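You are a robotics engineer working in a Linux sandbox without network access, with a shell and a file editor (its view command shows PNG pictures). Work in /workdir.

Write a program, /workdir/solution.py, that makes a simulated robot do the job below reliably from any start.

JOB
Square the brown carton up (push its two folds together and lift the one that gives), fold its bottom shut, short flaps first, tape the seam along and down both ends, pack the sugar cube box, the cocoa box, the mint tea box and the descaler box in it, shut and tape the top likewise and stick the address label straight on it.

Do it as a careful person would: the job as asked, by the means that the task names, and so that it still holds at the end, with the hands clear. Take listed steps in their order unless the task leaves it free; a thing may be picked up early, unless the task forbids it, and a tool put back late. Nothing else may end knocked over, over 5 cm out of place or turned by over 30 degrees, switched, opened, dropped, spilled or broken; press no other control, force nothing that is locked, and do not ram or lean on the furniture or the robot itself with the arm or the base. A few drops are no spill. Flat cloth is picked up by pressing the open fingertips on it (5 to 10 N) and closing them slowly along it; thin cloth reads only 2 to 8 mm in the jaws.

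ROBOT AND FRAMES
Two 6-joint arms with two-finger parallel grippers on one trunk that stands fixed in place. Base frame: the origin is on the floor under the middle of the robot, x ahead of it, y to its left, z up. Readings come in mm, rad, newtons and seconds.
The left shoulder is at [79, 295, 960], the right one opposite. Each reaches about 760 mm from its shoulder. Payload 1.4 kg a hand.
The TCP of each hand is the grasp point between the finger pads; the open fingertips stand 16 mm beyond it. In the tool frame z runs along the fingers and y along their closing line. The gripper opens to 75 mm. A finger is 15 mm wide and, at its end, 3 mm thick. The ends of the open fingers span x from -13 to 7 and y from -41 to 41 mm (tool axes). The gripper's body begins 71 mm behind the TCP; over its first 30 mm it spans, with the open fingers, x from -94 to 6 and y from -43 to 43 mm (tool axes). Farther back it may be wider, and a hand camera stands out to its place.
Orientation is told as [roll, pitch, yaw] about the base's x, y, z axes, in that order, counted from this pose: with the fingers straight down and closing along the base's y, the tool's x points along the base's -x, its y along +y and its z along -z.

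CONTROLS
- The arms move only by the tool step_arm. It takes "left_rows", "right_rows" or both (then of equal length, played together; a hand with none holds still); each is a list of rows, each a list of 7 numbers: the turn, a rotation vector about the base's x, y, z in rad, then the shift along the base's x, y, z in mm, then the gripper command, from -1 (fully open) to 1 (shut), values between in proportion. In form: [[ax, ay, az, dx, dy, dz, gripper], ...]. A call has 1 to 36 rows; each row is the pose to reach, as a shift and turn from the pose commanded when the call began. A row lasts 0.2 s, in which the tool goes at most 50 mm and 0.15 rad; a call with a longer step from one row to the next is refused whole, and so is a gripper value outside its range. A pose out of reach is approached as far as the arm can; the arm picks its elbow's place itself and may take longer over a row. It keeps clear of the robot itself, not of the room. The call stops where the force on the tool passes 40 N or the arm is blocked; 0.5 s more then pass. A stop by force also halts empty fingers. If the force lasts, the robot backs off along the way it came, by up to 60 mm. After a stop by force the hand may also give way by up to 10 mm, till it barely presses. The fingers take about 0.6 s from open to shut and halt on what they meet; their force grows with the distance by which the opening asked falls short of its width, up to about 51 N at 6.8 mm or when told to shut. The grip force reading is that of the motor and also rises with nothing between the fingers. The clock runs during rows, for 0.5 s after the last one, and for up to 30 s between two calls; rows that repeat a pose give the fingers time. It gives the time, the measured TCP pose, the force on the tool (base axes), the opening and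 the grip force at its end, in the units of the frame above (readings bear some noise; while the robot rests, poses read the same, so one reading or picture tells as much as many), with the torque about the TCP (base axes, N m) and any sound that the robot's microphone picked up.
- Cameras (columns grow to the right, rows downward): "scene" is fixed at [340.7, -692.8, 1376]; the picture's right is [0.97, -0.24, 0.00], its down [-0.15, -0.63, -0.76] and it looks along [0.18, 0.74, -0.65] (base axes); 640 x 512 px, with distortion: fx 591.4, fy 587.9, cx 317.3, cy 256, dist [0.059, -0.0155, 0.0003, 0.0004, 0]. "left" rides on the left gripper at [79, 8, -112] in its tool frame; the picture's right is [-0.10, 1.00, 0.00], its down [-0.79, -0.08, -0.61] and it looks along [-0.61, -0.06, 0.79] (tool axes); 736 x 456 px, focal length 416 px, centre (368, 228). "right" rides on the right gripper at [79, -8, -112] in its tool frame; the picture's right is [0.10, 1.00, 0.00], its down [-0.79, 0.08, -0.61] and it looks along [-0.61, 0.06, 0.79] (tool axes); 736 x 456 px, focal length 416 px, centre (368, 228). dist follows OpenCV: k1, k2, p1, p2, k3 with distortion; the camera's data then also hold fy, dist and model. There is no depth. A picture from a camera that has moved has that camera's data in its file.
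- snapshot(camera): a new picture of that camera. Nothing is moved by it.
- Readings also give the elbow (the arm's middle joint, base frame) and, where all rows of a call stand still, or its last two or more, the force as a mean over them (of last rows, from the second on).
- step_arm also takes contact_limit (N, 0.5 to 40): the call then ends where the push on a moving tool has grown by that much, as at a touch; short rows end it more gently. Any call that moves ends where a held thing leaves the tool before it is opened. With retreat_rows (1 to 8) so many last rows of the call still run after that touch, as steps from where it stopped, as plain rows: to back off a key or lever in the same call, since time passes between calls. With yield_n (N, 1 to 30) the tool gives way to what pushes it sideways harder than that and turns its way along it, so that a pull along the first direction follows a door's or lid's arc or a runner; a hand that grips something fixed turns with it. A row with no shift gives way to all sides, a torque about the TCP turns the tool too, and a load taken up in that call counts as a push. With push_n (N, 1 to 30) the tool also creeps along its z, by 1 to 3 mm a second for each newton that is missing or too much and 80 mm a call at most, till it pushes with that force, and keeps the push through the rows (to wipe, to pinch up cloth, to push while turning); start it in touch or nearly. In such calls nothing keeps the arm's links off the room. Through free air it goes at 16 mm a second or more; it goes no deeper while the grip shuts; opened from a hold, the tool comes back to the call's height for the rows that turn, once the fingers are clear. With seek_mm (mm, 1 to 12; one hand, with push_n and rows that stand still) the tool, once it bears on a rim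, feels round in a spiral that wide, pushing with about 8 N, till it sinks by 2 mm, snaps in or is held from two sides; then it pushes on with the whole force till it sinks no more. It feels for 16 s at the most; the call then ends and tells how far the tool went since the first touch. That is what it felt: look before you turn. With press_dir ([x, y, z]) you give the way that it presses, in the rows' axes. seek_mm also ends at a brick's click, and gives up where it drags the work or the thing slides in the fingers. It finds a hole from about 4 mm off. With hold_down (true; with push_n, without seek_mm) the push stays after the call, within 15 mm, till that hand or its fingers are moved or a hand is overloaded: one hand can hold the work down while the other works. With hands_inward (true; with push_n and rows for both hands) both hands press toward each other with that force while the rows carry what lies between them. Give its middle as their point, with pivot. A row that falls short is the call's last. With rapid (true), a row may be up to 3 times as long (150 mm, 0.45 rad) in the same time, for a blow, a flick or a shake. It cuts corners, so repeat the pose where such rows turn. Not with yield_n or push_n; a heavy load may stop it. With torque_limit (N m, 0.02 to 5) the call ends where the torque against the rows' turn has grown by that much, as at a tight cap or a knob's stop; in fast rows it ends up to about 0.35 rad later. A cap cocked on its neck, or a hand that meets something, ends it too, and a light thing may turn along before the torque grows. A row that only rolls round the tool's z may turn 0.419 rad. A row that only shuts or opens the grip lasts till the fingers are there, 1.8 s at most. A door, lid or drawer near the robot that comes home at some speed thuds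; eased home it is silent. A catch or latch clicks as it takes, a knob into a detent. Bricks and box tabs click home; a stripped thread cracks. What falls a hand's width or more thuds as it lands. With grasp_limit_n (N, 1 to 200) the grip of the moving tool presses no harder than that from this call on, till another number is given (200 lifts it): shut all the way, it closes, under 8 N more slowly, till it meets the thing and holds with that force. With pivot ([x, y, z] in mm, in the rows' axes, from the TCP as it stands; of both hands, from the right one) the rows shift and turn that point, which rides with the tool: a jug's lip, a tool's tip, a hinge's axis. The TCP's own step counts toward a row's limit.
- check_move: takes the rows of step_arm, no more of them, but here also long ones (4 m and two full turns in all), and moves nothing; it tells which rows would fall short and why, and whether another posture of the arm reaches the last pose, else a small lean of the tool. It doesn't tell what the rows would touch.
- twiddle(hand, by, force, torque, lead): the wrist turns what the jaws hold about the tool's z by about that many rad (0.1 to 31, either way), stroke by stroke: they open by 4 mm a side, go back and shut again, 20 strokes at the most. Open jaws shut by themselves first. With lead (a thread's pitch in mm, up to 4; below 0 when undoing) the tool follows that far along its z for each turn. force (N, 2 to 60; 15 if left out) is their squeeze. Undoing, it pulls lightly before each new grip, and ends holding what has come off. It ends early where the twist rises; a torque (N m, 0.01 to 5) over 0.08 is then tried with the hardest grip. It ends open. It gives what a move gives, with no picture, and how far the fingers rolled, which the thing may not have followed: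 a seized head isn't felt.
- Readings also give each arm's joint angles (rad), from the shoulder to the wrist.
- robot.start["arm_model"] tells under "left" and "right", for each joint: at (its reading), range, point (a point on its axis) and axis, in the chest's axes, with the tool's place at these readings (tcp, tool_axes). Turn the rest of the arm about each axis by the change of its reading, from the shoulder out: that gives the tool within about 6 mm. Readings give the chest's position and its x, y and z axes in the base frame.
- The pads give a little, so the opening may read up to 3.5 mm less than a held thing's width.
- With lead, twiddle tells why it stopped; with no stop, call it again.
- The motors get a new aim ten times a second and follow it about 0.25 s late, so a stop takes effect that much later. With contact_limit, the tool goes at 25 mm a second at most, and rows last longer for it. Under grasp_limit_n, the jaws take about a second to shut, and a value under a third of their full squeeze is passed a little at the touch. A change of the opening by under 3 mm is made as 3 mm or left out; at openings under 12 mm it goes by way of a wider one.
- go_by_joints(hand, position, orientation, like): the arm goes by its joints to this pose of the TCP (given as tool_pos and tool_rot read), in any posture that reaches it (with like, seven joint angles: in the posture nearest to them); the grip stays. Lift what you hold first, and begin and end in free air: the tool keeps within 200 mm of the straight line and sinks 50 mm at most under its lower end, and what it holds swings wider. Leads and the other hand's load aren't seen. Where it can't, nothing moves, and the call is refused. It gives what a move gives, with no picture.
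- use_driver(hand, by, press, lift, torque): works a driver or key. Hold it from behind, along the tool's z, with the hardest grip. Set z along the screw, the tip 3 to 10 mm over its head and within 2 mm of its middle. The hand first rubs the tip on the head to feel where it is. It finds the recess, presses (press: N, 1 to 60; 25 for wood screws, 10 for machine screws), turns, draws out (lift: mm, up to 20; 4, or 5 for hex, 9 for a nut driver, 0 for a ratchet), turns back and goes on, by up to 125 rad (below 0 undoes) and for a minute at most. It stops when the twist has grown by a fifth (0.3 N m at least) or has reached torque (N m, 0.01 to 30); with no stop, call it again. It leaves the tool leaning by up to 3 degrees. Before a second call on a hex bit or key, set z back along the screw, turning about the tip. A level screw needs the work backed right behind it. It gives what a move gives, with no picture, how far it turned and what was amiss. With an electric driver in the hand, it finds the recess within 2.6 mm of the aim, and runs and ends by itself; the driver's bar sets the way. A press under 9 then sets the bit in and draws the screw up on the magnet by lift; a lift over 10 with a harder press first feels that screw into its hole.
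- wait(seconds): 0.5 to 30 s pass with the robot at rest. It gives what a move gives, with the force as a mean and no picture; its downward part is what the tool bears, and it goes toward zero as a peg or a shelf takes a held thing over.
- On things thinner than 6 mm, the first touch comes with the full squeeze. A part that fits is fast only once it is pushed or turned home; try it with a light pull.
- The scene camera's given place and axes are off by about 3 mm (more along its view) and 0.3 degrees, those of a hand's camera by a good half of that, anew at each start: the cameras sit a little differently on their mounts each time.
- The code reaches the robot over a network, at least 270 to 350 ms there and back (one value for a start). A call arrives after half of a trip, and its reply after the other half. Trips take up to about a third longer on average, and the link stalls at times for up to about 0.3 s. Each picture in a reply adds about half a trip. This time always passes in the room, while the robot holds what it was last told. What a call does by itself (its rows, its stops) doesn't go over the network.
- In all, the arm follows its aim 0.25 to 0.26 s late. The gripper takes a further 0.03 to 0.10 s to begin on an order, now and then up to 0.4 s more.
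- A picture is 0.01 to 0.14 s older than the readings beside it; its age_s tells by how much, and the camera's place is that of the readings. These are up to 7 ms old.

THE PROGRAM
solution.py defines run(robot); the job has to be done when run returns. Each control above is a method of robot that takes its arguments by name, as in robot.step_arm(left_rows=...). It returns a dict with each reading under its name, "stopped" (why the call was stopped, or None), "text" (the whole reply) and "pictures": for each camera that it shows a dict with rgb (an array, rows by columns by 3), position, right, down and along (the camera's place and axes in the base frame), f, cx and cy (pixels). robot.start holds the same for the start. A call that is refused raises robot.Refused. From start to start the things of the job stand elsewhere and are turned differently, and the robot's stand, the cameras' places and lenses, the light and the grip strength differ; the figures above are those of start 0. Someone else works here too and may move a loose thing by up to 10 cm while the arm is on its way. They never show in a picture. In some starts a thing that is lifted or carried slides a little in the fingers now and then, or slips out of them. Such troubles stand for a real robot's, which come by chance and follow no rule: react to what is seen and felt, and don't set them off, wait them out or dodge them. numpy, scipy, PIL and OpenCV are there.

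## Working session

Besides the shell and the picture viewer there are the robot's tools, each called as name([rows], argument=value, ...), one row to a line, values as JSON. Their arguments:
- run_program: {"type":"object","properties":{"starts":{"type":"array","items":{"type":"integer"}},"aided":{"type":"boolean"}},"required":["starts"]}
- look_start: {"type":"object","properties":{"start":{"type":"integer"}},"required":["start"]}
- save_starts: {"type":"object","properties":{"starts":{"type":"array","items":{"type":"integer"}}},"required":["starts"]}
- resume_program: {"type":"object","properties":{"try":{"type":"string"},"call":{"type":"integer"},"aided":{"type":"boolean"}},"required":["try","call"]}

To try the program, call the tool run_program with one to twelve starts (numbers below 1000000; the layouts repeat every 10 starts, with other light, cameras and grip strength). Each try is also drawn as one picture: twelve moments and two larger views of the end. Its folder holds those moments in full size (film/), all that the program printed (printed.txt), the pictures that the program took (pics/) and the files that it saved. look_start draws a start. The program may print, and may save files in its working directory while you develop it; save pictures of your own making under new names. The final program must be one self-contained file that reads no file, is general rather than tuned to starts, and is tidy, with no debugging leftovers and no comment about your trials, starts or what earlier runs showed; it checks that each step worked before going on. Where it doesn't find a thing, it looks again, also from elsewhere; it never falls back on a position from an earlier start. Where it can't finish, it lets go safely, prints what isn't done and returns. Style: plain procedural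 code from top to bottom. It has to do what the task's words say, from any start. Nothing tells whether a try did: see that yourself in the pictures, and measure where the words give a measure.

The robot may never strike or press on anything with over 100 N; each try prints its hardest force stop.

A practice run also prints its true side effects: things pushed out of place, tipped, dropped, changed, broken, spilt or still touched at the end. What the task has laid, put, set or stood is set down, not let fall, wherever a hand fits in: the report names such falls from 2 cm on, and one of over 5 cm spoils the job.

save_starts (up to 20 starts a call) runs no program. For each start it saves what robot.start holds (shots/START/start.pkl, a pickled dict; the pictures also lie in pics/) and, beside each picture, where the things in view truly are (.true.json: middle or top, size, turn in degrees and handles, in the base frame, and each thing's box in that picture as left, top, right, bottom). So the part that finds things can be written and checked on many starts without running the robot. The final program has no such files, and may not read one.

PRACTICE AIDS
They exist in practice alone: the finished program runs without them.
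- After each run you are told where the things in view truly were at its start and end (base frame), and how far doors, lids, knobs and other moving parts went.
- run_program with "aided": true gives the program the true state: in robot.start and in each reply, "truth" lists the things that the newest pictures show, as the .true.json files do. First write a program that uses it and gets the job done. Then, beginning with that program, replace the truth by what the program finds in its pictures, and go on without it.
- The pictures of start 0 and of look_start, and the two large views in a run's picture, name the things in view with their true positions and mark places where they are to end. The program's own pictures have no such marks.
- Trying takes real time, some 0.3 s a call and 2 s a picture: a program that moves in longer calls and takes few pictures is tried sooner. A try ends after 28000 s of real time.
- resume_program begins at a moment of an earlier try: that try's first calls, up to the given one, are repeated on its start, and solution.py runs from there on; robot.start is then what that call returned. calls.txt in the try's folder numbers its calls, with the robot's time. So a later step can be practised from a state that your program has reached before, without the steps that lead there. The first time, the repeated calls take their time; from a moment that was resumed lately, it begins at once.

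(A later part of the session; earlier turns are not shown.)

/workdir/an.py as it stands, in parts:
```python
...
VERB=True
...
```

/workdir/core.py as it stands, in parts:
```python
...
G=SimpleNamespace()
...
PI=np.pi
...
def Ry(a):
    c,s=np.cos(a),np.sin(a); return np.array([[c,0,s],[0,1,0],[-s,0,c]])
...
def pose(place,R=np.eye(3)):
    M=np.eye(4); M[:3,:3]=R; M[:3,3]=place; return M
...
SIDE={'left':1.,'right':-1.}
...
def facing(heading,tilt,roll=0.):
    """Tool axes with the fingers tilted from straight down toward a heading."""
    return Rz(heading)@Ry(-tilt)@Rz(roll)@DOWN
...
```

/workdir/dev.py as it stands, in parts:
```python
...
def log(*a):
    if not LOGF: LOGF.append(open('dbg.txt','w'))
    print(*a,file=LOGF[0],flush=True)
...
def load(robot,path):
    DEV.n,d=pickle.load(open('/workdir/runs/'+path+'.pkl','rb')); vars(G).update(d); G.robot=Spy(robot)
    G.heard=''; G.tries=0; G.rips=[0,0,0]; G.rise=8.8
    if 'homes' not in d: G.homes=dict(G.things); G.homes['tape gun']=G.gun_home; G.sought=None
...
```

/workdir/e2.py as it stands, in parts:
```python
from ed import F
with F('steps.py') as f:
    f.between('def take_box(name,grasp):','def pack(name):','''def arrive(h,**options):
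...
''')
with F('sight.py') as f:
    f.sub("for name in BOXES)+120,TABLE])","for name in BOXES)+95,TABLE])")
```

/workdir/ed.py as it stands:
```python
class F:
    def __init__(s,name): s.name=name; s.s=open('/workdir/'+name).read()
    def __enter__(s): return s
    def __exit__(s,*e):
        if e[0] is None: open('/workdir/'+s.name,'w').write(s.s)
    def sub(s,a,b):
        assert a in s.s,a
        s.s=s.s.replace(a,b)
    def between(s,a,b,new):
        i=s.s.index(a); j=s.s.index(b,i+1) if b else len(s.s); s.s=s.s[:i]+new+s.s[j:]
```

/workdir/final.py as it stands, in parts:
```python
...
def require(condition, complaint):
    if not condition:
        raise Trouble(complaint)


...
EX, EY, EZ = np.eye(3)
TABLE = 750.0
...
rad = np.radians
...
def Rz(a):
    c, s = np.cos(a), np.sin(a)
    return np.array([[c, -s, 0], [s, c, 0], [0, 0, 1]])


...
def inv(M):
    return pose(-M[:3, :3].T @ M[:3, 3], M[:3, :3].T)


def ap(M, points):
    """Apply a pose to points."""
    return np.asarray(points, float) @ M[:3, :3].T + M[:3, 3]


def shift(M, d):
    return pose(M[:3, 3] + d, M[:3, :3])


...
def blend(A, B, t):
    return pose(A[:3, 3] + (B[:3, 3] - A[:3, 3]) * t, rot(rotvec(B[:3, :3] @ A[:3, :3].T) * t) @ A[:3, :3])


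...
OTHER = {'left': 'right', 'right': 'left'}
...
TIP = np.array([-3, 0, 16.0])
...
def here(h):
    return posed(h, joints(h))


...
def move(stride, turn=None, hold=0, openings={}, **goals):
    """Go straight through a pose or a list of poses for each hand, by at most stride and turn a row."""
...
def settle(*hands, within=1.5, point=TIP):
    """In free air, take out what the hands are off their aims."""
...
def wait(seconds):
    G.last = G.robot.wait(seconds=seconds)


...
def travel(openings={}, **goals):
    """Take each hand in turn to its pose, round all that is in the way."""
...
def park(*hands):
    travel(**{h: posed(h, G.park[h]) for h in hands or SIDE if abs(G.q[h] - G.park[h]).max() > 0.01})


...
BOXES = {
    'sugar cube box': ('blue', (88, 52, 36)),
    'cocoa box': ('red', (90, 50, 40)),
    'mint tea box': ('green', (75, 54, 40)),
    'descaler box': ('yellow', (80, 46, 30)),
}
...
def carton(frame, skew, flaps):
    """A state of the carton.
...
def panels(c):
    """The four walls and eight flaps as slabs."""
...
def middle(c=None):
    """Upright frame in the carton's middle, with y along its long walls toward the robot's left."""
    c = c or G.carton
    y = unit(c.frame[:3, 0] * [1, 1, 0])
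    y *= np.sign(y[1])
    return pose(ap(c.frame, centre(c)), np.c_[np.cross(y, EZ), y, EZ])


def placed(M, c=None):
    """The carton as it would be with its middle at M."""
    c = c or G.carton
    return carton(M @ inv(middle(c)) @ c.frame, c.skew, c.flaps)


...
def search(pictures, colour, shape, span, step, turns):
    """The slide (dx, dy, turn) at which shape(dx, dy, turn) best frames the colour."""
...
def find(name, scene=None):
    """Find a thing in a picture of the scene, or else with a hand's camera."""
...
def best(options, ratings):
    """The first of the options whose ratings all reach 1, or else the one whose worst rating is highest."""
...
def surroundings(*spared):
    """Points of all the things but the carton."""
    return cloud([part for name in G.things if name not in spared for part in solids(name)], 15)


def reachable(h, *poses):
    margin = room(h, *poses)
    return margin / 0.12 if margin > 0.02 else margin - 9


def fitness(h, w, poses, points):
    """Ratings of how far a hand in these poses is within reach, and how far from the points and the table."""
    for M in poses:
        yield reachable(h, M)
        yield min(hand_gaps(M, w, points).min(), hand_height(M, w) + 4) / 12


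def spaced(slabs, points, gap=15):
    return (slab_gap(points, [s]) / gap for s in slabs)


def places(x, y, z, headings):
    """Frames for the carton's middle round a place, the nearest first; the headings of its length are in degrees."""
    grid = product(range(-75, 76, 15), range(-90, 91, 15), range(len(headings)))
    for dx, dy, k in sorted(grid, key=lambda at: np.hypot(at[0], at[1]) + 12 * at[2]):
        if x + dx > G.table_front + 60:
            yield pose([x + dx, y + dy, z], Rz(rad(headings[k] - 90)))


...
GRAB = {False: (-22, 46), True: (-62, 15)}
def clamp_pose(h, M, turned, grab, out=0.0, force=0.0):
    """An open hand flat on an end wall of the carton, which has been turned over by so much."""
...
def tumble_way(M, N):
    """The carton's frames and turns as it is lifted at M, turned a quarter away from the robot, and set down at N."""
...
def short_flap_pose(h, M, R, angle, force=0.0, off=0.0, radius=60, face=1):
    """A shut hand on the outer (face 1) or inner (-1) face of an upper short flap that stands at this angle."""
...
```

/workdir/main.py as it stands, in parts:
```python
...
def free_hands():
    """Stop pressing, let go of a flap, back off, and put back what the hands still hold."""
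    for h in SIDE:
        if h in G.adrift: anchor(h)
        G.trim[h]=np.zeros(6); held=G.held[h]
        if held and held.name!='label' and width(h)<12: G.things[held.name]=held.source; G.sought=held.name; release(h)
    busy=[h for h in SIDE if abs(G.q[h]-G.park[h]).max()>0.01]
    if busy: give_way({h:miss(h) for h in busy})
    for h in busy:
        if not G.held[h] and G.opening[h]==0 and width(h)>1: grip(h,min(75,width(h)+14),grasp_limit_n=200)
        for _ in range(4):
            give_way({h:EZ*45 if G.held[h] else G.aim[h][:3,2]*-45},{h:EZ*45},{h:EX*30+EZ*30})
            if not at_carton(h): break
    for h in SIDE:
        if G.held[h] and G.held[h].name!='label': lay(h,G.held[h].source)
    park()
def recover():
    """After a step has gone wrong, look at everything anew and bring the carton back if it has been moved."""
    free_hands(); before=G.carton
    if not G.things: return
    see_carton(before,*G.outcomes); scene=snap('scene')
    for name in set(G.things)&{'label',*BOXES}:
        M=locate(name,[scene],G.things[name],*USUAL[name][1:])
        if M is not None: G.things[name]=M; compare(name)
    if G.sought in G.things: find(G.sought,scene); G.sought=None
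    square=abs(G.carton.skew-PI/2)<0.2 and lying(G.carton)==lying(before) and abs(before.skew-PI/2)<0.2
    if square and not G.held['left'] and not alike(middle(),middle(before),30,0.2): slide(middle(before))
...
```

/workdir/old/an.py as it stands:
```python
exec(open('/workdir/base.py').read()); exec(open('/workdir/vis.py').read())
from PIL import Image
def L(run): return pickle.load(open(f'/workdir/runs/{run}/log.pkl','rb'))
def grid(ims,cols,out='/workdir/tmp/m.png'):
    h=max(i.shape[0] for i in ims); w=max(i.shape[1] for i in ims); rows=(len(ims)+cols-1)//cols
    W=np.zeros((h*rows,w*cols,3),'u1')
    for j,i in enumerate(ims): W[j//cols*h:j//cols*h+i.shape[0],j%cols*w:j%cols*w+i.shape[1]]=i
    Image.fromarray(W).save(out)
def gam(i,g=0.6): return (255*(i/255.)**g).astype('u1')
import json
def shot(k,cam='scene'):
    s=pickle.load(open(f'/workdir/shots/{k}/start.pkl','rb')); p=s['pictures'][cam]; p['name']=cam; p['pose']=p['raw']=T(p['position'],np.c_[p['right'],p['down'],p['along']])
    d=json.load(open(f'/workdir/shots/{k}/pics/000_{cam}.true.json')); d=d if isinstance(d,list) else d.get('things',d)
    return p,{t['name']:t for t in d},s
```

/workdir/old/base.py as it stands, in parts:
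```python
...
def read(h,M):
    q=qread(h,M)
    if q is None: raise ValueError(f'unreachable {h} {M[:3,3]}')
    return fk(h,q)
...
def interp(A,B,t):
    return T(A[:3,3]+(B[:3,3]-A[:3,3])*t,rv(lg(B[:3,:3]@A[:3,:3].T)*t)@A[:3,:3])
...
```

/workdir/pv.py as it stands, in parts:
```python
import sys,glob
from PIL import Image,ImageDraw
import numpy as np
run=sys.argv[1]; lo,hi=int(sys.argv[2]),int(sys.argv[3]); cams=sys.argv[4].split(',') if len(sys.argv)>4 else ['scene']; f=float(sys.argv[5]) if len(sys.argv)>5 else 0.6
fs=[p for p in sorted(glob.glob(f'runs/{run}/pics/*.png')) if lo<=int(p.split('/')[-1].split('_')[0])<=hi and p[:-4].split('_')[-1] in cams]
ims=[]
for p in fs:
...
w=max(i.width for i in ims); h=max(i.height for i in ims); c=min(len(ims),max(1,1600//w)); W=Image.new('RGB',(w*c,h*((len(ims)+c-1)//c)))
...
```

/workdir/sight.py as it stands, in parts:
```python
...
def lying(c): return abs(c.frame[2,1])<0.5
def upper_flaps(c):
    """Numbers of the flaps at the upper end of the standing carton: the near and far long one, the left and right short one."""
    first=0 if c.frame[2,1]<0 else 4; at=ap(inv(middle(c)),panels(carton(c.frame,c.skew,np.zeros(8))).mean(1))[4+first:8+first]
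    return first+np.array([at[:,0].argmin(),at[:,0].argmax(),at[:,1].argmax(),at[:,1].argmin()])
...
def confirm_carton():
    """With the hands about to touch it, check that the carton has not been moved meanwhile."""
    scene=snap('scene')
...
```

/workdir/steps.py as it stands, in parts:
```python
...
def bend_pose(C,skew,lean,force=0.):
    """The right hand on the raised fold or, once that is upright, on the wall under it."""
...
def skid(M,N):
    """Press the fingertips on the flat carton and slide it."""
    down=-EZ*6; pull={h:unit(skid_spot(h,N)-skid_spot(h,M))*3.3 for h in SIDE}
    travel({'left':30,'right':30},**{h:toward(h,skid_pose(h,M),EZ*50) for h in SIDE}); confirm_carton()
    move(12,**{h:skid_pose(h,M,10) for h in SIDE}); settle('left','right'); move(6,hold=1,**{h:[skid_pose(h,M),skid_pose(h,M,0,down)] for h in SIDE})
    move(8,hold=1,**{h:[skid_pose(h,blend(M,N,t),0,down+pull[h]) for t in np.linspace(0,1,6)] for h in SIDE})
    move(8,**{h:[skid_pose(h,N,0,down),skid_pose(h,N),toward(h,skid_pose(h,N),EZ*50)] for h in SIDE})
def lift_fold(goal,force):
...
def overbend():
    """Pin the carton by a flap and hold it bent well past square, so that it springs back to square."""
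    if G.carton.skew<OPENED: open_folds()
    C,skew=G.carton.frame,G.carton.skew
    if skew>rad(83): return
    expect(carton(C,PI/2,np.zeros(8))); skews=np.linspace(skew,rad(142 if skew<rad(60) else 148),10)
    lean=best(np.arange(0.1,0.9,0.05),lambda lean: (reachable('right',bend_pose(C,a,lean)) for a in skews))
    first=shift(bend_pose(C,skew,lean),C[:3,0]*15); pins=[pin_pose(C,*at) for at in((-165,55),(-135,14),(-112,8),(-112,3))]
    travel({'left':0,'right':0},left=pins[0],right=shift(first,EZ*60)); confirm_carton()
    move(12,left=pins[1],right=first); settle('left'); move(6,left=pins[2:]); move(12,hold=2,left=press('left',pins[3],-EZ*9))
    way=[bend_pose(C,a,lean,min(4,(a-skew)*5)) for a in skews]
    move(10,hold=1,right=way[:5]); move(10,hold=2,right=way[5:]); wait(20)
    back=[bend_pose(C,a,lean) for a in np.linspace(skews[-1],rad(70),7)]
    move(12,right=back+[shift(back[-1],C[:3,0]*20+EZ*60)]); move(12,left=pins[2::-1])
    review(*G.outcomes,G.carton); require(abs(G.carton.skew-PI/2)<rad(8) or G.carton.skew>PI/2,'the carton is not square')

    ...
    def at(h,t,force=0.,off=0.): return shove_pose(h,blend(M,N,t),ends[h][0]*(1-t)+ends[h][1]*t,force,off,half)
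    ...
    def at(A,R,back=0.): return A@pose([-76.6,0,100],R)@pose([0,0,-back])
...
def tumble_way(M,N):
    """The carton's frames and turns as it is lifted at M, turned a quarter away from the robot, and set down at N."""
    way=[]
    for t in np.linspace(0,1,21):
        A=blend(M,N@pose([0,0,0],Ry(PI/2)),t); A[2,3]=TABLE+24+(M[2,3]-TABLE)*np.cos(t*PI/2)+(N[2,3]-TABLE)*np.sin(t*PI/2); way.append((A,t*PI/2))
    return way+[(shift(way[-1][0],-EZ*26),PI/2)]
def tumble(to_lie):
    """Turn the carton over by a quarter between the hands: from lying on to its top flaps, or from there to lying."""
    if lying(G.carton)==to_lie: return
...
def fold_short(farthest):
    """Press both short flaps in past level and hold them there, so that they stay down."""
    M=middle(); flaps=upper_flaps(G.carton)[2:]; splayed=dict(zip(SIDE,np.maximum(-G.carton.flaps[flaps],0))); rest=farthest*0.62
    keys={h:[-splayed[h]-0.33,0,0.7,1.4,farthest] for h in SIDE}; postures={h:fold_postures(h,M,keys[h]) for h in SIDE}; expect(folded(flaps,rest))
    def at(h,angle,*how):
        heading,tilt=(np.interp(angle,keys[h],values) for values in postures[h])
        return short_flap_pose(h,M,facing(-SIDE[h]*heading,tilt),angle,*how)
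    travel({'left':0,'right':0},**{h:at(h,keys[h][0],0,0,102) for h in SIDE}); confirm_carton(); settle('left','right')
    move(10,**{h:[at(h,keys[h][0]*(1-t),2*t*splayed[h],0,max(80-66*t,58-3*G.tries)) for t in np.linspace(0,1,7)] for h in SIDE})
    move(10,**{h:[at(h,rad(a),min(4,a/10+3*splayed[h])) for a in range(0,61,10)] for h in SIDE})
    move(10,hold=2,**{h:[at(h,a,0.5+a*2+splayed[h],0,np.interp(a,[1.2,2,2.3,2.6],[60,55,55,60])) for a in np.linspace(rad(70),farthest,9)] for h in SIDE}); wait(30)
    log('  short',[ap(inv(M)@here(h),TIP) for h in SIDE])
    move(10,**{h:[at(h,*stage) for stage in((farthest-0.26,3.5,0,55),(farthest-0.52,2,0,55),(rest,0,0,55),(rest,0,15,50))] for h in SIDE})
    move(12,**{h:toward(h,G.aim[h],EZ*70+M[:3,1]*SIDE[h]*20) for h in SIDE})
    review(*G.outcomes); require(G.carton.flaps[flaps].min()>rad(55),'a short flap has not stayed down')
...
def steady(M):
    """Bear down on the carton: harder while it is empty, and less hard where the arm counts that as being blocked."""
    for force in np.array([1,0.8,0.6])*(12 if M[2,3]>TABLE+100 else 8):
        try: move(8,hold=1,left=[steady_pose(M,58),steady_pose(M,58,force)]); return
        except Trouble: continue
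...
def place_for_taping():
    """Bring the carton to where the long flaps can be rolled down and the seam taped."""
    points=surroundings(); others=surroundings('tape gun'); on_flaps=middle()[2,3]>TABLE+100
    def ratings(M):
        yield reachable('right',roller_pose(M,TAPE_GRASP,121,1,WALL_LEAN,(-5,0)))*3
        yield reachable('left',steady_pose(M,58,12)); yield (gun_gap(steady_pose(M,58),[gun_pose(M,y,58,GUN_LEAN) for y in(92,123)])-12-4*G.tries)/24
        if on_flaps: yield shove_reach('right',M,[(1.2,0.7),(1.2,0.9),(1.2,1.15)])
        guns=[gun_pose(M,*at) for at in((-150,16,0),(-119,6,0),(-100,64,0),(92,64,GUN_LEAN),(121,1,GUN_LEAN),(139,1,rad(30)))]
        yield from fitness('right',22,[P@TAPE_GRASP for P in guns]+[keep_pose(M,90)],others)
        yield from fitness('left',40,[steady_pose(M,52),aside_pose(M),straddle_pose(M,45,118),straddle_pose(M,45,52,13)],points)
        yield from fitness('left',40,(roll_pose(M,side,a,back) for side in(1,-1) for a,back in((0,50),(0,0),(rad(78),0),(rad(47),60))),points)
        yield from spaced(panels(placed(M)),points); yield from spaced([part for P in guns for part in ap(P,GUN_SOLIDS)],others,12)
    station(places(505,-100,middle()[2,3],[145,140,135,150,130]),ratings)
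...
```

```bash
cd /workdir; cat > t2.py <<'EOF'
import glob,re,numpy as np
np.set_printoptions(precision=1,suppress=True,linewidth=200)
for stage in('5','17'):
    rows=[]
    for f in sorted(glob.glob('runs/1[45]?_start*/dbg.txt')):
        s=open(f).read(); m=re.search(r'(?ms)^== %s .*?^SAVED'%stage,s)
        if not m: continue
        b=m[0]; k=b.find('  short')
        if k<0: continue
        pre=[l for l in b[:k].split('\n') if l.startswith('#')]
        e=[[float(x) for x in v.split()] for v in re.findall(r'e=\[([^\]]*)\]',pre[-3])]
        c=re.search(r"carton \['scene'\] \[([^\]]*)\] \[([^\]]*)\]",b[k:])
        if not c or len(e)<2: continue
        rows.append((f[5:-8],[float(x) for x in c[1].split()]+[float(x) for x in c[2].split()][:2]+e[0]+e[1]))
    A=np.array([r for _,r in rows]); print(stage,len(A),'mean',A.mean(0),'sd',A.std(0))
    for i in np.argsort(-np.hypot(A[:,0],A[:,1]))[:8]: print('  ',rows[i][0],A[i])
EOF
python3 t2.py
```

```text
5 49 mean [-1.4 -2.1 -0.   0.2 10.8  6.3 14.4 10.3 -7.6 13. ] sd [0.9 1.9 0.4 0.8 1.3 1.7 1.9 1.3 2.4 3. ]
   155_start109 [ -3.5  -8.8   0.6   1.7   9.6   6.1  14.7  11.9 -13.6  13.5]
   154_start91 [-2.7 -5.6  0.7 -0.1  9.5  6.9 14.6  7.3 -7.5 18.6]
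   155_start91 [-2.3 -5.7  1.  -0.2  9.2  6.9 15.8 11.1  2.1 26.7]
   154_start93 [-2.3 -5.1 -0.1  1.8 10.9  5.4 12.5 10.8 -7.1 11.1]
   155_start103 [-0.8 -5.2 -0.4  1.8 11.2  6.6 13.8 13.5 -8.5 13.9]
   155_start102 [-3.3 -4.   0.  -0.2 10.8  8.7 14.7 12.9 -7.3 17.4]
   153_start85 [ 1.2 -4.7 -0.9  3.3 12.1  6.7 16.1 10.1 -8.3 15.2]
   153_start87 [-2.2 -3.7  0.4  0.4 11.5  5.8 14.7  8.7 -7.1 10.8]
17 43 mean [ 0.8 -2.3  0.2 -0.1  8.  -6.7 14.7  8.7 -2.3 10.3] sd [1.7 1.8 0.5 0.2 2.4 1.9 2.  3.7 2.1 3. ]
   153_start88 [-0.3 -6.3  0.2  0.3 10.  -7.1 16.2  5.5 -0.5  8.1]
   155_start100 [ 5.  -3.8  0.9  0.2  8.8 -7.  15.1  6.8 -0.5  9.8]
   155_start102 [ 2.6 -5.6  0.5 -0.1  5.6 -6.7 12.8  7.3 -3.2  6.7]
   154_start98 [ 3.5 -4.5 -0.3 -0.2  8.9 -8.2 16.2  6.2 -3.4  7.9]
   150_start71 [ 2.  -5.1  0.3 -0.3 12.8 -6.5 14.9  3.1  0.3 10.7]
   150_start70 [ 4.3 -3.1  0.4 -0.   8.9 -5.8 13.5  4.5  2.6 16.6]
   154_start92 [ 3.3 -4.1 -0.4 -0.   8.6 -8.9 18.2  6.3 -5.3  5.4]
   155_start91 [ 2.9 -4.2 -0.2 -0.2 14.4 -6.2 19.5  4.4  3.2 12.7]
```

```bash
cd /workdir; cat > t3.py <<'EOF'
import glob,re
exec(open('an.py').read()); VERB=False
for stage in('5','17'):
    Z=[]
    for f in sorted(glob.glob('runs/1[45]?_start*/dbg.txt')):
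        m=re.search(r'(?ms)^== %s .*?^SAVED'%stage,open(f).read())
        if m and '  short' in m[0]: Z+=[[float(x) for x in v.split(',')] for v in re.findall(r'\(\[([^\]]*)\]',m[0].split('  short')[1].split('\n')[0])]
    Z=np.array(Z); Z[:,1]=abs(Z[:,1]); print(stage,len(Z),Z.min(0),Z.max(0))
R=[]
for f in sorted(glob.glob('runs/1[56]?_start*/st_4.pkl')):
    DEV.n,s=pickle.load(open(f,'rb')); vars(G).update(s); G.tries=0; M=middle(); pts=surroundings()
    R.append([[min(fitness(h,0,[short_flap_pose(h,M,facing(-SIDE[h]*1.3,1.05),0,F,off,-12)],pts)) for F,off in((0,14),(2,0))] for h in SIDE])
print(len(R),np.min(R,0))
DEV.n,s=pickle.load(open('runs/160_start1004/st_3.pkl','rb')); vars(G).update(s); G.tries=0
points=surroundings(); grab=GRAB[False]
for n in BOXES: print(n,G.things[n][:3,3])
def holdable(M):
    yield from spaced(panels(placed(M)),points,6)
    for h in SIDE: yield from fitness(h,36,[clamp_pose(h,M,0,grab,20),clamp_pose(h,M,0,grab,0,9)],points)
np.set_printoptions(precision=2)
for x,y in((470,-124),(455,-100),(455,-120),(440,-105),(470,-105)):
    M=pose([x,y,828]); G.carton=placed(M); print(x,y,np.array(list(holdable(M)))[11:])
    for N in(pose([435,-20,877]),pose([420,-5,877]),pose([405,-20,877]),pose([435,-50,877])):
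        end=N@pose([0,0,0],Ry(PI/2))
        print('   ',N[:2,3],'%.2f'%min(spaced(panels(placed(end)),points)),*[np.array([reachable(h,clamp_pose(h,*at,grab,0,9)) for at in tumble_way(M,N)[::3]]) for h in SIDE])
EOF
python3 t3.py; sed -n '/^LIMITS/p;/^def room/,/^def /p' core.py
```

```text
5 98 [-6.5 81.1 -6.3] [ 3.3 87.3  4.9]
17 86 [-7.  61.6  9.7] [ 7.8 71.6 24.8]
44 [[4.3 4.2]
 [4.2 4.1]]
sugar cube box [310.9 144.8 768. ]
cocoa box [311.7 246.1 770. ]
mint tea box [436.3 143.5 770. ]
descaler box [437.1 244.3 765. ]
470 -124 [9.07 1.07 0.9  1.18 2.99 0.32 1.17 0.35 1.22]
    [435. -20.] 1.67 [ 1.74  1.95  1.2   0.38 -9.02 -9.03  0.4   1.29] [0.35 1.05 1.37 1.39 1.46 1.52 1.56 1.59]
    [420.  -5.] 0.65 [ 1.74  1.96  1.25  0.52 -8.99  0.36  1.53  1.56] [0.35 1.06 1.39 1.39 1.43 1.47 1.49 1.5 ]
    [405. -20.] 1.59 [ 1.74  1.94  1.17  0.31 -9.04 -9.05  0.2   1.11] [0.35 1.04 1.36 1.39 1.47 1.53 1.58 1.6 ]
    [435. -50.] 3.30 [ 1.74  1.91  1.08 -8.99 -9.1  -9.17 -9.19 -9.17] [0.35 1.01 1.34 1.43 1.56 1.08 0.7  1.07]
455 -100 [11.56  0.56 -0.08  0.62  2.11  0.55  1.22  0.67  1.36]
    [435. -20.] 1.67 [ 1.23  2.09  1.43  0.68 -8.98 -8.99  0.6   1.29] [0.67 1.25 1.46 1.39 1.43 1.49 1.55 1.59]
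    [420.  -5.] 0.65 [1.23 2.11 1.49 0.84 0.52 0.76 1.59 1.56] [0.67 1.27 1.49 1.4  1.42 1.46 1.48 1.5 ]
    [405. -20.] 1.59 [ 1.23  2.08  1.39  0.62 -8.99 -9.01  0.4   1.11] [0.67 1.23 1.44 1.39 1.44 1.5  1.56 1.6 ]
    [435. -50.] 3.30 [ 1.23  2.05  1.28  0.33 -9.06 -9.14 -9.18 -9.17] [0.67 1.19 1.4  1.39 1.5  1.63 0.92 1.07]
455 -120 [11.55  0.64  1.26  0.75  2.96  0.3   1.1   0.34  1.3 ]
    [435. -20.] 1.67 [ 1.34  1.94  1.21  0.39 -9.02 -9.03  0.43  1.29] [0.34 1.05 1.37 1.39 1.46 1.51 1.56 1.59]
    [420.  -5.] 0.65 [ 1.34  1.96  1.26  0.53 -8.98  0.41  1.56  1.56] [0.34 1.06 1.39 1.39 1.43 1.47 1.49 1.5 ]
    [405. -20.] 1.59 [ 1.34  1.93  1.17  0.33 -9.03 -9.05  0.22  1.11] [0.34 1.03 1.36 1.39 1.47 1.53 1.57 1.6 ]
    [435. -50.] 3.30 [ 1.34  1.91  1.08 -8.99 -9.1  -9.17 -9.19 -9.17] [0.34 1.01 1.34 1.42 1.55 1.22 0.77 1.07]
440 -105 [14.05 -8.98  0.28  0.23  2.3   0.4   1.13  0.5   1.43]
    [435. -20.] 1.67 [ 0.87  2.02  1.33  0.57 -8.99 -9.    0.54  1.29] [0.5  1.15 1.42 1.39 1.44 1.5  1.55 1.59]
    [420.  -5.] 0.65 [0.87 2.03 1.39 0.72 0.39 0.65 1.59 1.56] [0.5  1.17 1.44 1.39 1.43 1.46 1.48 1.5 ]
    [405. -20.] 1.59 [ 0.87  2.01  1.3   0.5  -9.01 -9.02  0.35  1.11] [0.5  1.13 1.4  1.39 1.45 1.51 1.56 1.6 ]
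    [435. -50.] 3.30 [ 0.87  1.98  1.19  0.23 -9.08 -9.15 -9.18 -9.17] [0.5  1.09 1.37 1.4  1.52 1.6  0.91 1.07]
470 -105 [9.08 0.99 0.26 1.06 2.24 0.56 1.17 0.66 1.27]
    [435. -20.] 1.67 [ 1.63  2.08  1.41  0.65 -8.99 -9.    0.56  1.29] [0.66 1.23 1.45 1.39 1.44 1.49 1.55 1.59]
    [420.  -5.] 0.65 [1.63 2.1  1.47 0.8  0.46 0.69 1.59 1.56] [0.66 1.25 1.47 1.4  1.42 1.46 1.48 1.5 ]
    [405. -20.] 1.59 [ 1.63  2.07  1.37  0.58 -9.   -9.02  0.37  1.11] [0.66 1.22 1.43 1.39 1.44 1.5  1.56 1.6 ]
    [435. -50.] 3.30 [ 1.63  2.04  1.27  0.31 -9.07 -9.15 -9.18 -9.17] [0.66 1.17 1.39 1.4  1.51 1.48 0.85 1.07]
LIMITS=np.array([[-2.583,3.019],[-1.536,2.059],[0.45,3.054],[-1.536,1.536],[0.035,3.107],[-2.059,2.059]])
def room(h,*poses):
    """How far the joints stay from their limits, and the wrist and its camera from the trunk, in these poses; below zero out of reach."""
    least=9.
    for M in poses:
        q=angles(h,M)
        if q is None: return -1.
        centres=abs(ap(M,[[80,0,-114],[-44,0,-166]])); trunk=norm(np.maximum(centres-TRUNK[:,None],0),axis=2)-[28,41]
        least=min(least,(q-LIMITS[:,0]).min(),(LIMITS[:,1]-q).min(),trunk.min()/100)
    return least
def toward(h,M,d):
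```

```bash
cd /workdir; cat > t4.py <<'EOF'
import glob,re
exec(open('an.py').read()); VERB=False
def make(k):
    def tumble_way(M,N):
        way=[]
        for t in np.linspace(0,1,21):
            A=blend(M,N@pose([0,0,0],Ry(PI/2)),t); A[1,3]=np.interp(t,[0,k],[M[1,3],N[1,3]]); A[2,3]=TABLE+24+(M[2,3]-TABLE)*np.cos(t*PI/2)+(N[2,3]-TABLE)*np.sin(t*PI/2); way.append((A,t*PI/2))
        return way+[(shift(way[-1][0],-EZ*26),PI/2)]
    return tumble_way
fs=['runs/160_start1004','runs/160_start1005']+sorted(glob.glob('runs/15[345]_start*'))
for d in fs:
    try: s=open(d+'/dbg.txt').read(); b=re.search(r'(?ms)^== 4 .*?^SAVED',s)[0]; DEV.n,st=pickle.load(open(d+'/st_3.pkl','rb'))
    except Exception: continue
    vars(G).update(st); G.tries=0
    m=re.findall(r'SEE carton \[([^\]]*)\] (\d+)',b)[-2]; M=pose([float(x) for x in m[0].split()],Rz(rad(int(m[1])-90))); G.carton=placed(M)
    if M[1,3]>-70: continue
    points=surroundings(); grab=GRAB[False]; out=[]
    for k in(1,0.6,0.45):
        tw=make(k)
        def ratings(N):
            end=N@pose([0,0,0],Ry(PI/2)); yield from spaced(panels(placed(end)),points)
            for h in SIDE: yield from fitness(h,36,[clamp_pose(h,end,PI/2,grab,14)],points)
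            for h in SIDE: yield from fitness(h,36,(clamp_pose(h,*at,grab,0,9) for at in tw(M,N)[:2:-3]),points)
        N=best(places(435,-20,877,[90]),ratings); gap=min(min(spaced(panels(placed(A)),points,1)) for A,_ in tw(M,N))
        out.append('%s %.2f gap %.0f'%(N[:2,3],min(ratings(N)),gap))
    print(d[5:],M[:2,3],' | '.join(out),flush=True)
EOF
python3 t4.py
```

```text
160_start1004 [ 467. -111.] [420.  -5.] 0.28 gap 10 | [420. -20.] 0.66 gap 14 | [420. -20.] 0.66 gap 14
160_start1005 [ 491. -115.] [435. -20.] 0.71 gap 22 | [435. -35.] 0.97 gap 37 | [435. -35.] 0.97 gap 37
153_start83 [485. -78.] [435. -20.] 0.99 gap 20 | [435. -20.] 1.09 gap 20 | [435. -20.] 1.09 gap 20
153_start84 [ 454. -101.] [420.  -5.] 0.51 gap 8 | [375. -20.] 0.87 gap 22 | [375. -20.] 0.87 gap 22
153_start85 [522. -92.] [435. -20.] 1.00 gap 21 | [435. -20.] 1.00 gap 21 | [435. -20.] 1.00 gap 21
153_start87 [492. -95.] [435. -20.] 0.55 gap 8 | [480. -35.] 0.77 gap 17 | [480. -35.] 0.77 gap 17
154_start93 [485. -77.] [375.  -5.] 0.93 gap 14 | [435. -20.] 1.11 gap 27 | [435. -20.] 1.11 gap 26
154_start94 [453. -90.] [405.  -5.] 0.77 gap 16 | [405. -20.] 0.89 gap 24 | [405. -20.] 0.89 gap 24
154_start95 [494. -88.] [435. -20.] 1.04 gap 27 | [435. -20.] 1.04 gap 27 | [435. -20.] 1.04 gap 27
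154_start97 [484. -97.] [435. -20.] 0.73 gap 11 | [435. -20.] 0.73 gap 11 | [435. -20.] 0.73 gap 11
155_start103 [483. -78.] [450. -20.] 0.81 gap 23 | [435. -20.] 1.15 gap 23 | [435. -20.] 1.15 gap 22
155_start104 [ 453. -102.] [420.  -5.] 0.56 gap 8 | [375. -20.] 0.87 gap 23 | [375. -20.] 0.87 gap 23
155_start105 [499. -85.] [435. -20.] 1.08 gap 21 | [435. -20.] 1.08 gap 21 | [435. -20.] 1.08 gap 21
155_start107 [ 557. -106.] [435. -20.] 0.62 gap 9 | [465. -35.] 0.89 gap 18 | [465. -35.] 0.89 gap 17
```

```bash
cd /workdir; python3 - <<'EOF'
from ed import F
with F('steps.py') as f:
    f.sub('''    """The carton's frames and turns as it is lifted at M, turned a quarter away from the robot, and set down at N."""
    way=[]
    for t in np.linspace(0,1,21):
        A=blend(M,N@pose([0,0,0],Ry(PI/2)),t); A[2,3]''','''    """The carton's frames and turns as it is lifted at M, turned a quarter away from the robot, and set down at N.

    It goes sideways early, as the arms have least reach in the second half of the turn.
    """
    way=[]
    for t in np.linspace(0,1,21):
        A=blend(M,N@pose([0,0,0],Ry(PI/2)),t); A[1,3]=np.interp(t,[0,0.6],[M[1,3],N[1,3]]); A[2,3]''')
    f.sub('''    travel({'left':0,'right':0},**{h:at(h,keys[h][0],0,0,102) for h in SIDE}); confirm_carton(); settle('left','right')
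''','''    def crease(h):
        """Bend one flap while the other hand backs the wall across from it. Bent together, one gives first and the empty carton slides."""
        def both(*stages): return {h:[at(h,*own) for own,_ in stages],OTHER[h]:[at(OTHER[h],0,*backing,-12) for _,backing in stages]}
        move(12,**both(((-0.2,0,0,75),(0,20)),((0,0,0,62),(0,0))))
        move(8,hold=1,**both(*[((rad(a),min(5,a/6),0,62),(np.interp(a,[0,25,90],[0,3,0]),0)) for a in range(10,91,10)]))
        move(12,**both(((rad(65),1),(0,8)),((rad(35),0,15),(0,20)))); move(15,**above)
    above={h:at(h,keys[h][0],0,0,102) for h in SIDE}; travel({'left':0,'right':0},**above); confirm_carton(); settle('left','right')
    if on_flaps(): crease('right'); crease('left')
''')
    f.sub(''' for h in SIDE}); wait(30)
    log('  short',[ap(inv(M)@here(h),TIP) for h in SIDE])
''',''' for h in SIDE})
    log('  short',[ap(inv(M)@here(h),TIP) for h in SIDE])
    require(all(ap(inv(M)@here(h),TIP)[2]<75+60*np.cos(farthest) for h in SIDE),'a short flap has not gone down'); wait(30)
''')
    f.sub("others=surroundings('tape gun'); on_flaps=middle()[2,3]>TABLE+100\n","others=surroundings('tape gun')\n")
    f.sub("if on_flaps: yield","if on_flaps(): yield")
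    f.sub("(12 if M[2,3]>TABLE+100 else 8)","(12 if on_flaps() else 8)")
with F('sight.py') as f:
    f.sub("def upper_flaps(c):","def on_flaps(): return middle()[2,3]>TABLE+100\ndef upper_flaps(c):")
EOF
grep -n "TABLE+100" *.py | grep -v -E "^(final|solution|t[0-9])" | cut -c1-170; python3 pv.py 159_start1008 95 190 scene 0.42;  sed -n 70,160p runs/159_start1008/calls.txt | awk '{printf "%s:%s%s ", $1,$2,($4=="snapshot"?"S":($4=="wait"?"W":($4=="go_by_joints"?"J":"")))}'
```

```text
sight.py:56:def on_flaps(): return middle()[2,3]>TABLE+100
sight.py:345:    return points[:,2].min()>TABLE+100 and 170<points[:,0].min() and points[:,0].max()<630 and (points[:,1]*SIDE[h]).min()>-280
sight_v126.py:338:    return points[:,2].min()>TABLE+100 and 170<points[:,0].min() and points[:,0].max()<630 and (points[:,1]*SIDE[h]).min()>-280
steps_keep.py:371:    for force in np.array([1,0.8,0.6])*(12 if M[2,3]>TABLE+100 else 8):
steps_keep.py:382:    points=surroundings(); others=surroundings('tape gun'); on_flaps=middle()[2,3]>TABLE+100
steps_v126.py:382:    for force in np.array([1,0.8,0.6])*(12 if M[2,3]>TABLE+100 else 8):
steps_v126.py:393:    points=surroundings(); others=surroundings('tape gun'); on_flaps=middle()[2,3]>TABLE+100
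3
70:162.4 71:167.9 72:168.3S 73:173.9 74:179.3 75:179.7S 76:182.2 77:183.5 78:184.8 79:186.1 80:188.5 81:191.4 82:193.7 83:196.2 84:198.9 85:200.6 86:203.1 87:205.7 88:207.8 89:210.3 90:213.0 91:215.1 92:217.6 93:220.2 94:222.1 95:224.6 96:227.2 97:229.4 98:231.8 99:233.9 100:236.3 101:238.8 102:241.1 103:242.7 104:244.1 105:245.8 106:247.4 107:251.1 108:253.8 109:258.3 110:262.8 111:263.2S 112:273.1 113:278.5 114:278.8S 115:281.3 116:282.6 117:283.8 118:285.8 119:288.0 120:292.9 121:297.4 122:318.2W 123:323.7 124:325.5 125:326.6 126:333.4 127:334.5J 128:335.6 129:337.0 130:338.1J 131:339.1 132:340.2J 133:341.3 134:342.4J 135:343.7 136:350.2 137:351.3J 138:352.3 139:353.6 140:354.7J 141:355.7 142:356.8J 143:357.9 144:359.0J 145:360.2 146:366.9 147:368.0J 148:369.1 149:370.5 150:371.6J 151:372.8 152:373.9J 153:374.9 154:376.0J 155:377.5 156:385.8 157:392.0 158:392.4S 159:393.6S 160:402.1 
```

View /workdir/tmp/m.png

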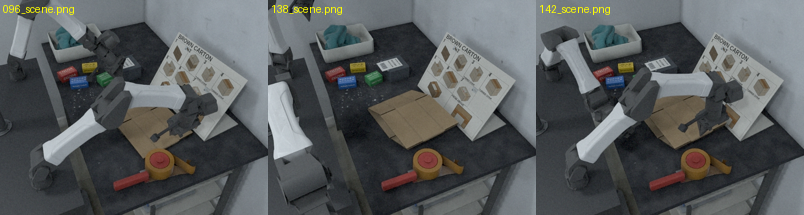

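```bash
cd /workdir; cat > solution.py <<'EOF'
def run(robot):
    print(robot.start['text'])
EOF
```

```text
(no output)
```

resume_program(try="159_start1008", call=126)

```text
start 1008: the program ran to its end; ended at 334 s after 0 calls; force stops 0; side effects: parcel right is still touched; picture: runs/164_start1008/film.png
truly, at the start (base frame, mm): brown carton middle [417.0, -5.0, 752.0], turned -76.0 degrees; sugar cube box middle [326.0, 263.0, 768.0], turned -11.0 degrees; brown carton inside top [374.0, -16.0, 828.0], turned -76.0 degrees; cocoa box middle [288.0, 351.0, 770.0], turned 13.0 degrees; mint tea box middle [460.0, 238.0, 770.0], turned 13.0 degrees; descaler box middle [415.0, 369.0, 765.0], turned -14.0 degrees; address label middle [554.0, 250.0, 825.0], turned -87.0 degrees; brown carton left bottom flap middle [327.0, 3.0, 758.0], turned to 0.0 degrees (shut 90.0, open 0.0); brown carton front bottom flap middle [331.0, -27.0, 752.0], turned to 0.0 degrees (shut 90.0, open 0.0); brown carton left wall middle [410.0, 24.0, 758.0], turned to 2.0 degrees (shut 90.0, open 0.0); brown carton back bottom flap middle [368.0, -172.0, 761.0], turned to 0.0 degrees (shut 90.0, open 0.0); brown carton left top flap middle [492.0, 45.0, 758.0], turned to 0.0 degrees (shut 90.0, open 0.0); brown carton right bottom flap middle [379.0, -200.0, 754.0], turned to -0.0 degrees (shut 90.0, open 0.0); brown carton back wall middle [454.0, -150.0, 761.0], turned to 178.0 degrees (shut 90.0, open 0.0); brown carton front top flap middle [503.0, 17.0, 752.0], turned to 0.0 degrees (shut 90.0, open 0.0); brown carton right wall middle [461.0, -180.0, 754.0], turned to 2.0 degrees (shut 90.0, open 0.0)
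truly, at the end (base frame, mm): brown carton middle [498.0, -16.0, 752.0], turned -83.0 degrees; sugar cube box middle [326.0, 263.0, 768.0], turned -11.0 degrees; brown carton inside top [454.0, -22.0, 828.0], turned -83.0 degrees; cocoa box middle [288.0, 351.0, 770.0], turned 13.0 degrees; mint tea box middle [460.0, 238.0, 770.0], turned 13.0 degrees; descaler box middle [415.0, 369.0, 765.0], turned -14.0 degrees; address label middle [554.0, 250.0, 825.0], turned -87.0 degrees; brown carton right wall middle [505.0, -76.0, 814.0], turned to 128.2 degrees (shut 90.0, open 0.0); brown carton right bottom flap middle [421.0, -87.0, 814.0], turned to -0.0 degrees (shut 90.0, open 0.0); brown carton front bottom flap middle [410.0, -28.0, 752.0], turned to 0.0 degrees (shut 90.0, open 0.0); brown carton right top flap middle [590.0, -65.0, 814.0], turned to -0.0 degrees (shut 90.0, open 0.0); brown carton back wall middle [486.0, 76.0, 873.0], turned to 51.8 degrees (shut 90.0, open 0.0); brown carton back bottom flap middle [398.0, 65.0, 873.0], turned to 0.0 degrees (shut 90.0, open 0.0); brown carton front top flap middle [586.0, -5.0, 752.0], turned to 0.1 degrees (shut 90.0, open 0.0); brown carton back top flap middle [574.0, 87.0, 873.0], turned to 0.0 degrees (shut 90.0, open 0.0); brown carton left bottom flap middle [394.0, 125.0, 811.0], turned to 0.0 degrees (shut 90.0, open 0.0)
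truly, parts that move: brown carton left bottom flap turns from 90 (shut) to 0 (open) degrees: 0 at the start, 0 to 0 on the way, 0 at the end; brown carton front bottom flap turns from 90 (shut) to 0 (open) degrees: 0 at the start, -0.1 to 0.1 on the way, 0 at the end; brown carton left wall turns from 90 (shut) to 0 (open) degrees: 2 at the start, 2 to 135 on the way, 128.2 at the end; brown carton back bottom flap turns from 90 (shut) to 0 (open) degrees: 0 at the start, 0 to 0 on the way, 0 at the end; brown carton left top flap turns from 90 (shut) to 0 (open) degrees: 0 at the start, 0 to 0 on the way, 0 at the end; brown carton right bottom flap turns from 90 (shut) to 0 (open) degrees: -0 at the start, -0 to -0 on the way, -0 at the end; brown carton back wall turns from 90 (shut) to 0 (open) degrees: 178 at the start, 45 to 178 on the way, 51.8 at the end; brown carton front top flap turns from 90 (shut) to 0 (open) degrees: 0 at the start, 0 to 0.1 on the way, 0.1 at the end
clock: 333.4
left_tool_pos: [361.7, -58.5, 807.9]
left_tool_rot: [0.646, 0.077, -1.735]
left_wrist_force: [1.5, -5.4, -2.3]
left_wrist_torque: [-0.04, 0.01, -0.06]
left_gripper_width: 0.0
left_grasp_force: 40.7
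left_joint angles: [1.114, 0.778, 0.0, 1.628, 0.375, 2.124, -0.75]
left_elbow: [151.0, 116.0, 1148.2]
left hand out of reach, approached as far as the arm can: row 1 (row 1: the arm would meet the other arm; short by 11.0 mm and 0.035 rad)
right_tool_pos: [485.8, -55.7, 867.9]
right_tool_rot: [0.039, -0.084, 0.173]
right_wrist_force: [1.5, -0.5, 1.5]
right_wrist_torque: [0.0, 0.07, 0.04]
right_gripper_width: 0.0
right_grasp_force: 37.4
right_joint angles: [0.489, 1.164, 0.0, 0.464, 1.424, 1.56, 0.316]
right_elbow: [292.0, -176.9, 1064.9]
left joints allow a turn about the tool's z of: [1.222, 0.0]
chest position: [0.0, -0.1, 960.2]
chest axes: [[1.0, 0.0, 0.0], [0.0, 1.0, 0.0], [0.0, 0.0, 1.0]]
```

```bash
cd /workdir; awk '/^== 2 /,/^== 4 /' runs/160_start1008/dbg.txt | grep -v fold_lean | grep -E "SEE|best|==|^#9[5-9]|^#1[01]" | cut -c1-200; sed -n '/^def angles/,/^def room/p' core.py
```

```text
== 2 open the carton 15s 17:18:58
  best of rated 0.62 @2 square_place.<locals>.ratings
  best of rated 0.97 @9 open_folds.<locals>.pushable
  SEE carton [442. -79. 756.] 104 sk 2 [0 0 0 0 0 0 0 0] err [ 6.3 -0.9 -0.2] -0.1 true sk 2 [0 0 0 0 0 0 0 0] tilt 0
  SEE carton [534. -94. 755.] 100 sk 2 [0 0 0 0 0 0 0 0]
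  SEE carton [534. -95. 755.] 100 sk 2 [0 0 0 0 0 0 0 0] err [ 6.7 -1.5 -0.7] -0.1 true sk 2 [0 0 0 0 0 0 0 0] tilt 0
#95 t=219 L [482.2  81.1 766.5] e=[ 17.   41.9 -13.4] F=[4.  7.6 0.3] w=0.0; R [ 525.2 -236.6  884.7] e=[ 19.2 -30.8   6.9] F=[-1.3 -6.6  2.2] w=0.0; 
#96 t=221 L [482.1  81.7 766.1] e=[17.3 36.3 -9.6] F=[5.  4.7 0. ] w=0.0; R [ 521.6 -200.7  908.1] e=[ 18.5 -22.5  16.6] F=[ 2.4 -4.8  3.9] w=0.0; 
#97 t=222 L [482.1  81.7 766.1] e=[17.4 35.3 -8.9] F=[4.  3.6 0. ] w=0.0; R [ 515.4 -156.   920.4] e=[ 17.1 -11.   26.1] F=[-0.7 -3.   6.3] w=0.0; 
#98 t=226 L [481.2  82.6 765.2] e=[19.9 12.2  5.5] F=[3.2 1.4 1.9] w=0.0; R [ 525.5 -279.1  848.4] e=[ 3.1 -3.4  8. ] F=[ 2.3 -0.7  1.6] w=0.0; 
#99 t=229 L [459.6  96.  859.3] e=[ 0.7  1.3 -1.1] F=[-1.4 -1.3 -4.2] w=0.0; R [ 526.9 -289.4  923.3] e=[ 2.4 -0.1  1.7] F=[ 0.6 -0.1 -0.1] w=0.0; 
#100 t=233 L [ 239.7  531.9 1009.3] e=[-2.   1.3  1.6] F=[-0.2 -0.5 -0.8] w=0.0; 
#101 t=238 R [  99.7 -596.4 1019.5] e=[-0.8 -1.6  4.8] F=[ 0.8 -2.6  2.5] w=0.0; 
  SEE carton [513. -97. 789.] 97 sk 29 [0 0 0 0 0 0 0 0]
== 3 square the carton 27s 17:20:01
  best of rated 1.00 @10 overbend.<locals>.<lambda>
#103 t=248 L [333.4 -77.1 817.6] e=[-0.6 -1.1  2.1] F=[-0.6  2.4  2.6] w=0.0; 
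#104 t=253 R [ 512.7 -291.8  887.3] e=[-3.9 -0.7  7. ] F=[-6.9 -0.3 -1.3] w=0.0; 
  SEE carton [512. -91. 789.] 96 sk 29 [0 0 0 0 0 0 0 0] err [ 5.   4.  -0.6] -0.5 true sk 29 [0 0 0 0 0 0 0 0] tilt 0
#106 t=256 L [364.8 -72.6 776.9] e=[ 1.  -0.3  2.4] F=[-2.2  3.5  2.3] w=0.0; R [ 520.2 -290.5  828.5] e=[3.9 0.6 8.3] F=[ 1.8 -1.4  3.4] w=0.0; 
#107 t=257 L [364.7 -74.9 774.7] e=[ 0.8 -2.6  0.2] F=[-1.7  2.8  1.3] w=0.0; 
#108 t=258 L [364.8 -72.8 774. ] e=[ 1.  -0.5 -0.6] F=[ 1.  -1.3 -0.9] w=0.0; 
#109 t=260 L [386.3 -68.9 764.7] e=[-0.3  0.8  1.1] F=[-1.9  4.7  1.8] w=0.0; 
#110 t=262 L [385.6 -68.  762. ] e=[ 26.  -21.7  47. ] F=[ 0.1 -0.8 10.8] w=0.0; 
#111 t=267 R [ 503.  -158.3  904.4] e=[ 3.7 -9.5  4.8] F=[-8.2 -3.7 -2.2] w=0.0; 
#112 t=272 R [489.1 -45.1 870. ] e=[  7.2 -15.3  27.3] F=[-6.8 -7.9  6.5] w=0.0; 
#113 t=292 
#114 t=299 R [ 515.8 -215.9  952.4] e=[8.8 0.4 3.2] F=[1.4 1.7 0.2] w=0.0; 
#115 t=302 L [333.2 -71.8 809.4] e=[-0.9  4.4 -6.3] F=[ 0.6  1.3 -0.9] w=0.0; 
#116 t=316 L [ 240.6  530.3 1007.4] e=[-1.1 -0.4 -0.5] F=[1.2 1.3 0.7] w=0.0; 
#117 t=321 R [  98.7 -595.1 1019.5] e=[-1.9 -0.2  4.8] F=[ 1.9 -3.5  2.9] w=0.0; 
  SEE carton [505. -31. 828.] 97 sk 90 [0 0 0 0 0 0 0 0]
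== 4 turn the bottom up 36s 17:20:43
def angles(h,M):
    """Joint readings at which the tool truly has this pose, or None."""
    e=G.errors[h]; q=inverse(h,pose(shoulder(h))@inv(nudge(e[6:12]))@pose(-shoulder(h))@M)
    return None if q is None else q-e[:6]/200
def room(h,*poses):
```

```bash
cd /workdir; sed -n 174,215p runs/159_start1005/calls.txt | awk '{printf "%s:%s%s ", $1,$2,($4=="snapshot"?"S":($4=="wait"?"W":($4=="go_by_joints"?"J":"")))}'; python3 pv.py 159_start1005 208 245 scene 0.6; python3 - <<'EOF'
from ed import F
with F('steps.py') as f:
    f.sub('''    lean=best(np.arange(0.1,0.9,0.05),lambda lean: (reachable('right',bend_pose(C,a,lean)) for a in skews))
    first=shift(bend_pose(C,skew,lean),C[:3,0]*15); pins=''','''    def clear(skew,lean,up): return shift(bend_pose(C,skew,lean),C[:3,0]*15+EZ*up)
    def ratings(lean):
        for P in[clear(skew,lean,0),clear(skew,lean,60),clear(rad(70),lean,60)]+[bend_pose(C,a,lean) for a in skews]: yield reachable('right',P)
    lean=best(np.arange(0.1,0.9,0.05),ratings); pins=''')
    f.sub("left=pins[0],right=shift(first,EZ*60))","left=pins[0],right=clear(skew,lean,60))")
    f.sub("move(12,left=pins[1],right=first)","move(12,left=pins[1],right=clear(skew,lean,0))")
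    f.sub("right=back+[shift(back[-1],C[:3,0]*20+EZ*60)])","right=back+[clear(rad(70),lean,60)])")
with F('main.py') as f:
    f.sub("{h:EZ*45},{h:EX*30+EZ*30})","{h:EZ*45},{h:EX*30+EZ*30},{h:EZ*30-EX*30})")
    f.sub("    park()\ndef recover","    park(*sorted(SIDE,reverse=G.tries%2==0))\ndef recover")
EOF
cat > t5.py <<'EOF'
import glob,re
exec(open('an.py').read()); VERB=False
for f in sorted(glob.glob('runs/1[56]?_start*/st_2.pkl')):
    DEV.n,st=pickle.load(open(f,'rb')); vars(G).update(st); G.tries=0
    C,skew=G.carton.frame,G.carton.skew; skews=np.linspace(skew,rad(142),10)
    def clear(skew,lean,up): return shift(bend_pose(C,skew,lean),C[:3,0]*15+EZ*up)
    def ratings(lean):
        for P in[clear(skew,lean,0),clear(skew,lean,60),clear(rad(70),lean,60)]+[bend_pose(C,a,lean) for a in skews]: yield reachable('right',P)
    old=best(np.arange(0.1,0.9,0.05),lambda lean: (reachable('right',bend_pose(C,a,lean)) for a in skews)); new=best(np.arange(0.1,0.9,0.05),ratings)
    if abs(old-new)>0.01: print(f[5:-9],C[:2,3],'%.2f %.2f -> %.2f %.2f'%(old,min(ratings(old)),new,min(ratings(new))))
EOF
python3 t5.py
```

```text
174:546.9S 175:552.2 176:558.3 177:558.7S 178:560.6 179:561.9 180:563.2 181:564.5 182:567.1 183:568.4 184:569.8 185:571.0 186:572.2 187:573.9 188:575.2 189:576.5 190:577.8 191:580.0 192:587.1 193:590.9W 194:594.2 195:596.1 196:598.5 197:601.6 198:607.7 199:614.1 200:614.4S 201:615.4S 202:617.9 203:619.0J 204:620.1 205:621.9 206:624.0 207:624.4S 208:626.0S 209:631.4 210:631.7S 211:637.9 212:641.3 213:641.6S 214:647.2 215:647.5S 6
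150_start74 [ 505.1 -103.1] 0.10 0.53 -> 0.15 1.50
150_start78 [506.4 -29. ] 0.15 -9.08 -> 0.25 1.87
150_start79 [494.9 -50.1] 0.10 -8.98 -> 0.15 1.05
153_start84 [ 488.  -119.3] 0.10 0.71 -> 0.15 1.59
153_start85 [521.1 -98.4] 0.10 0.71 -> 0.15 1.62
153_start88 [507.3 -28.9] 0.15 -9.02 -> 0.20 1.00
153_start89 [486.7 -45.5] 0.10 -9.00 -> 0.20 1.75
154_start98 [505.2 -27.8] 0.15 -9.06 -> 0.25 1.93
154_start99 [483.7 -46.3] 0.10 -8.98 -> 0.15 1.05
155_start104 [ 486.  -116.2] 0.10 0.77 -> 0.15 1.63
155_start108 [499.6 -28.3] 0.15 -9.09 -> 0.25 1.81
155_start109 [482.8 -44.1] 0.10 -8.99 -> 0.15 0.96
160_start1004 [ 488.8 -105.6] 0.10 0.25 -> 0.15 1.25
160_start1008 [505.5 -31.4] 0.15 -9.02 -> 0.20 1.06
```

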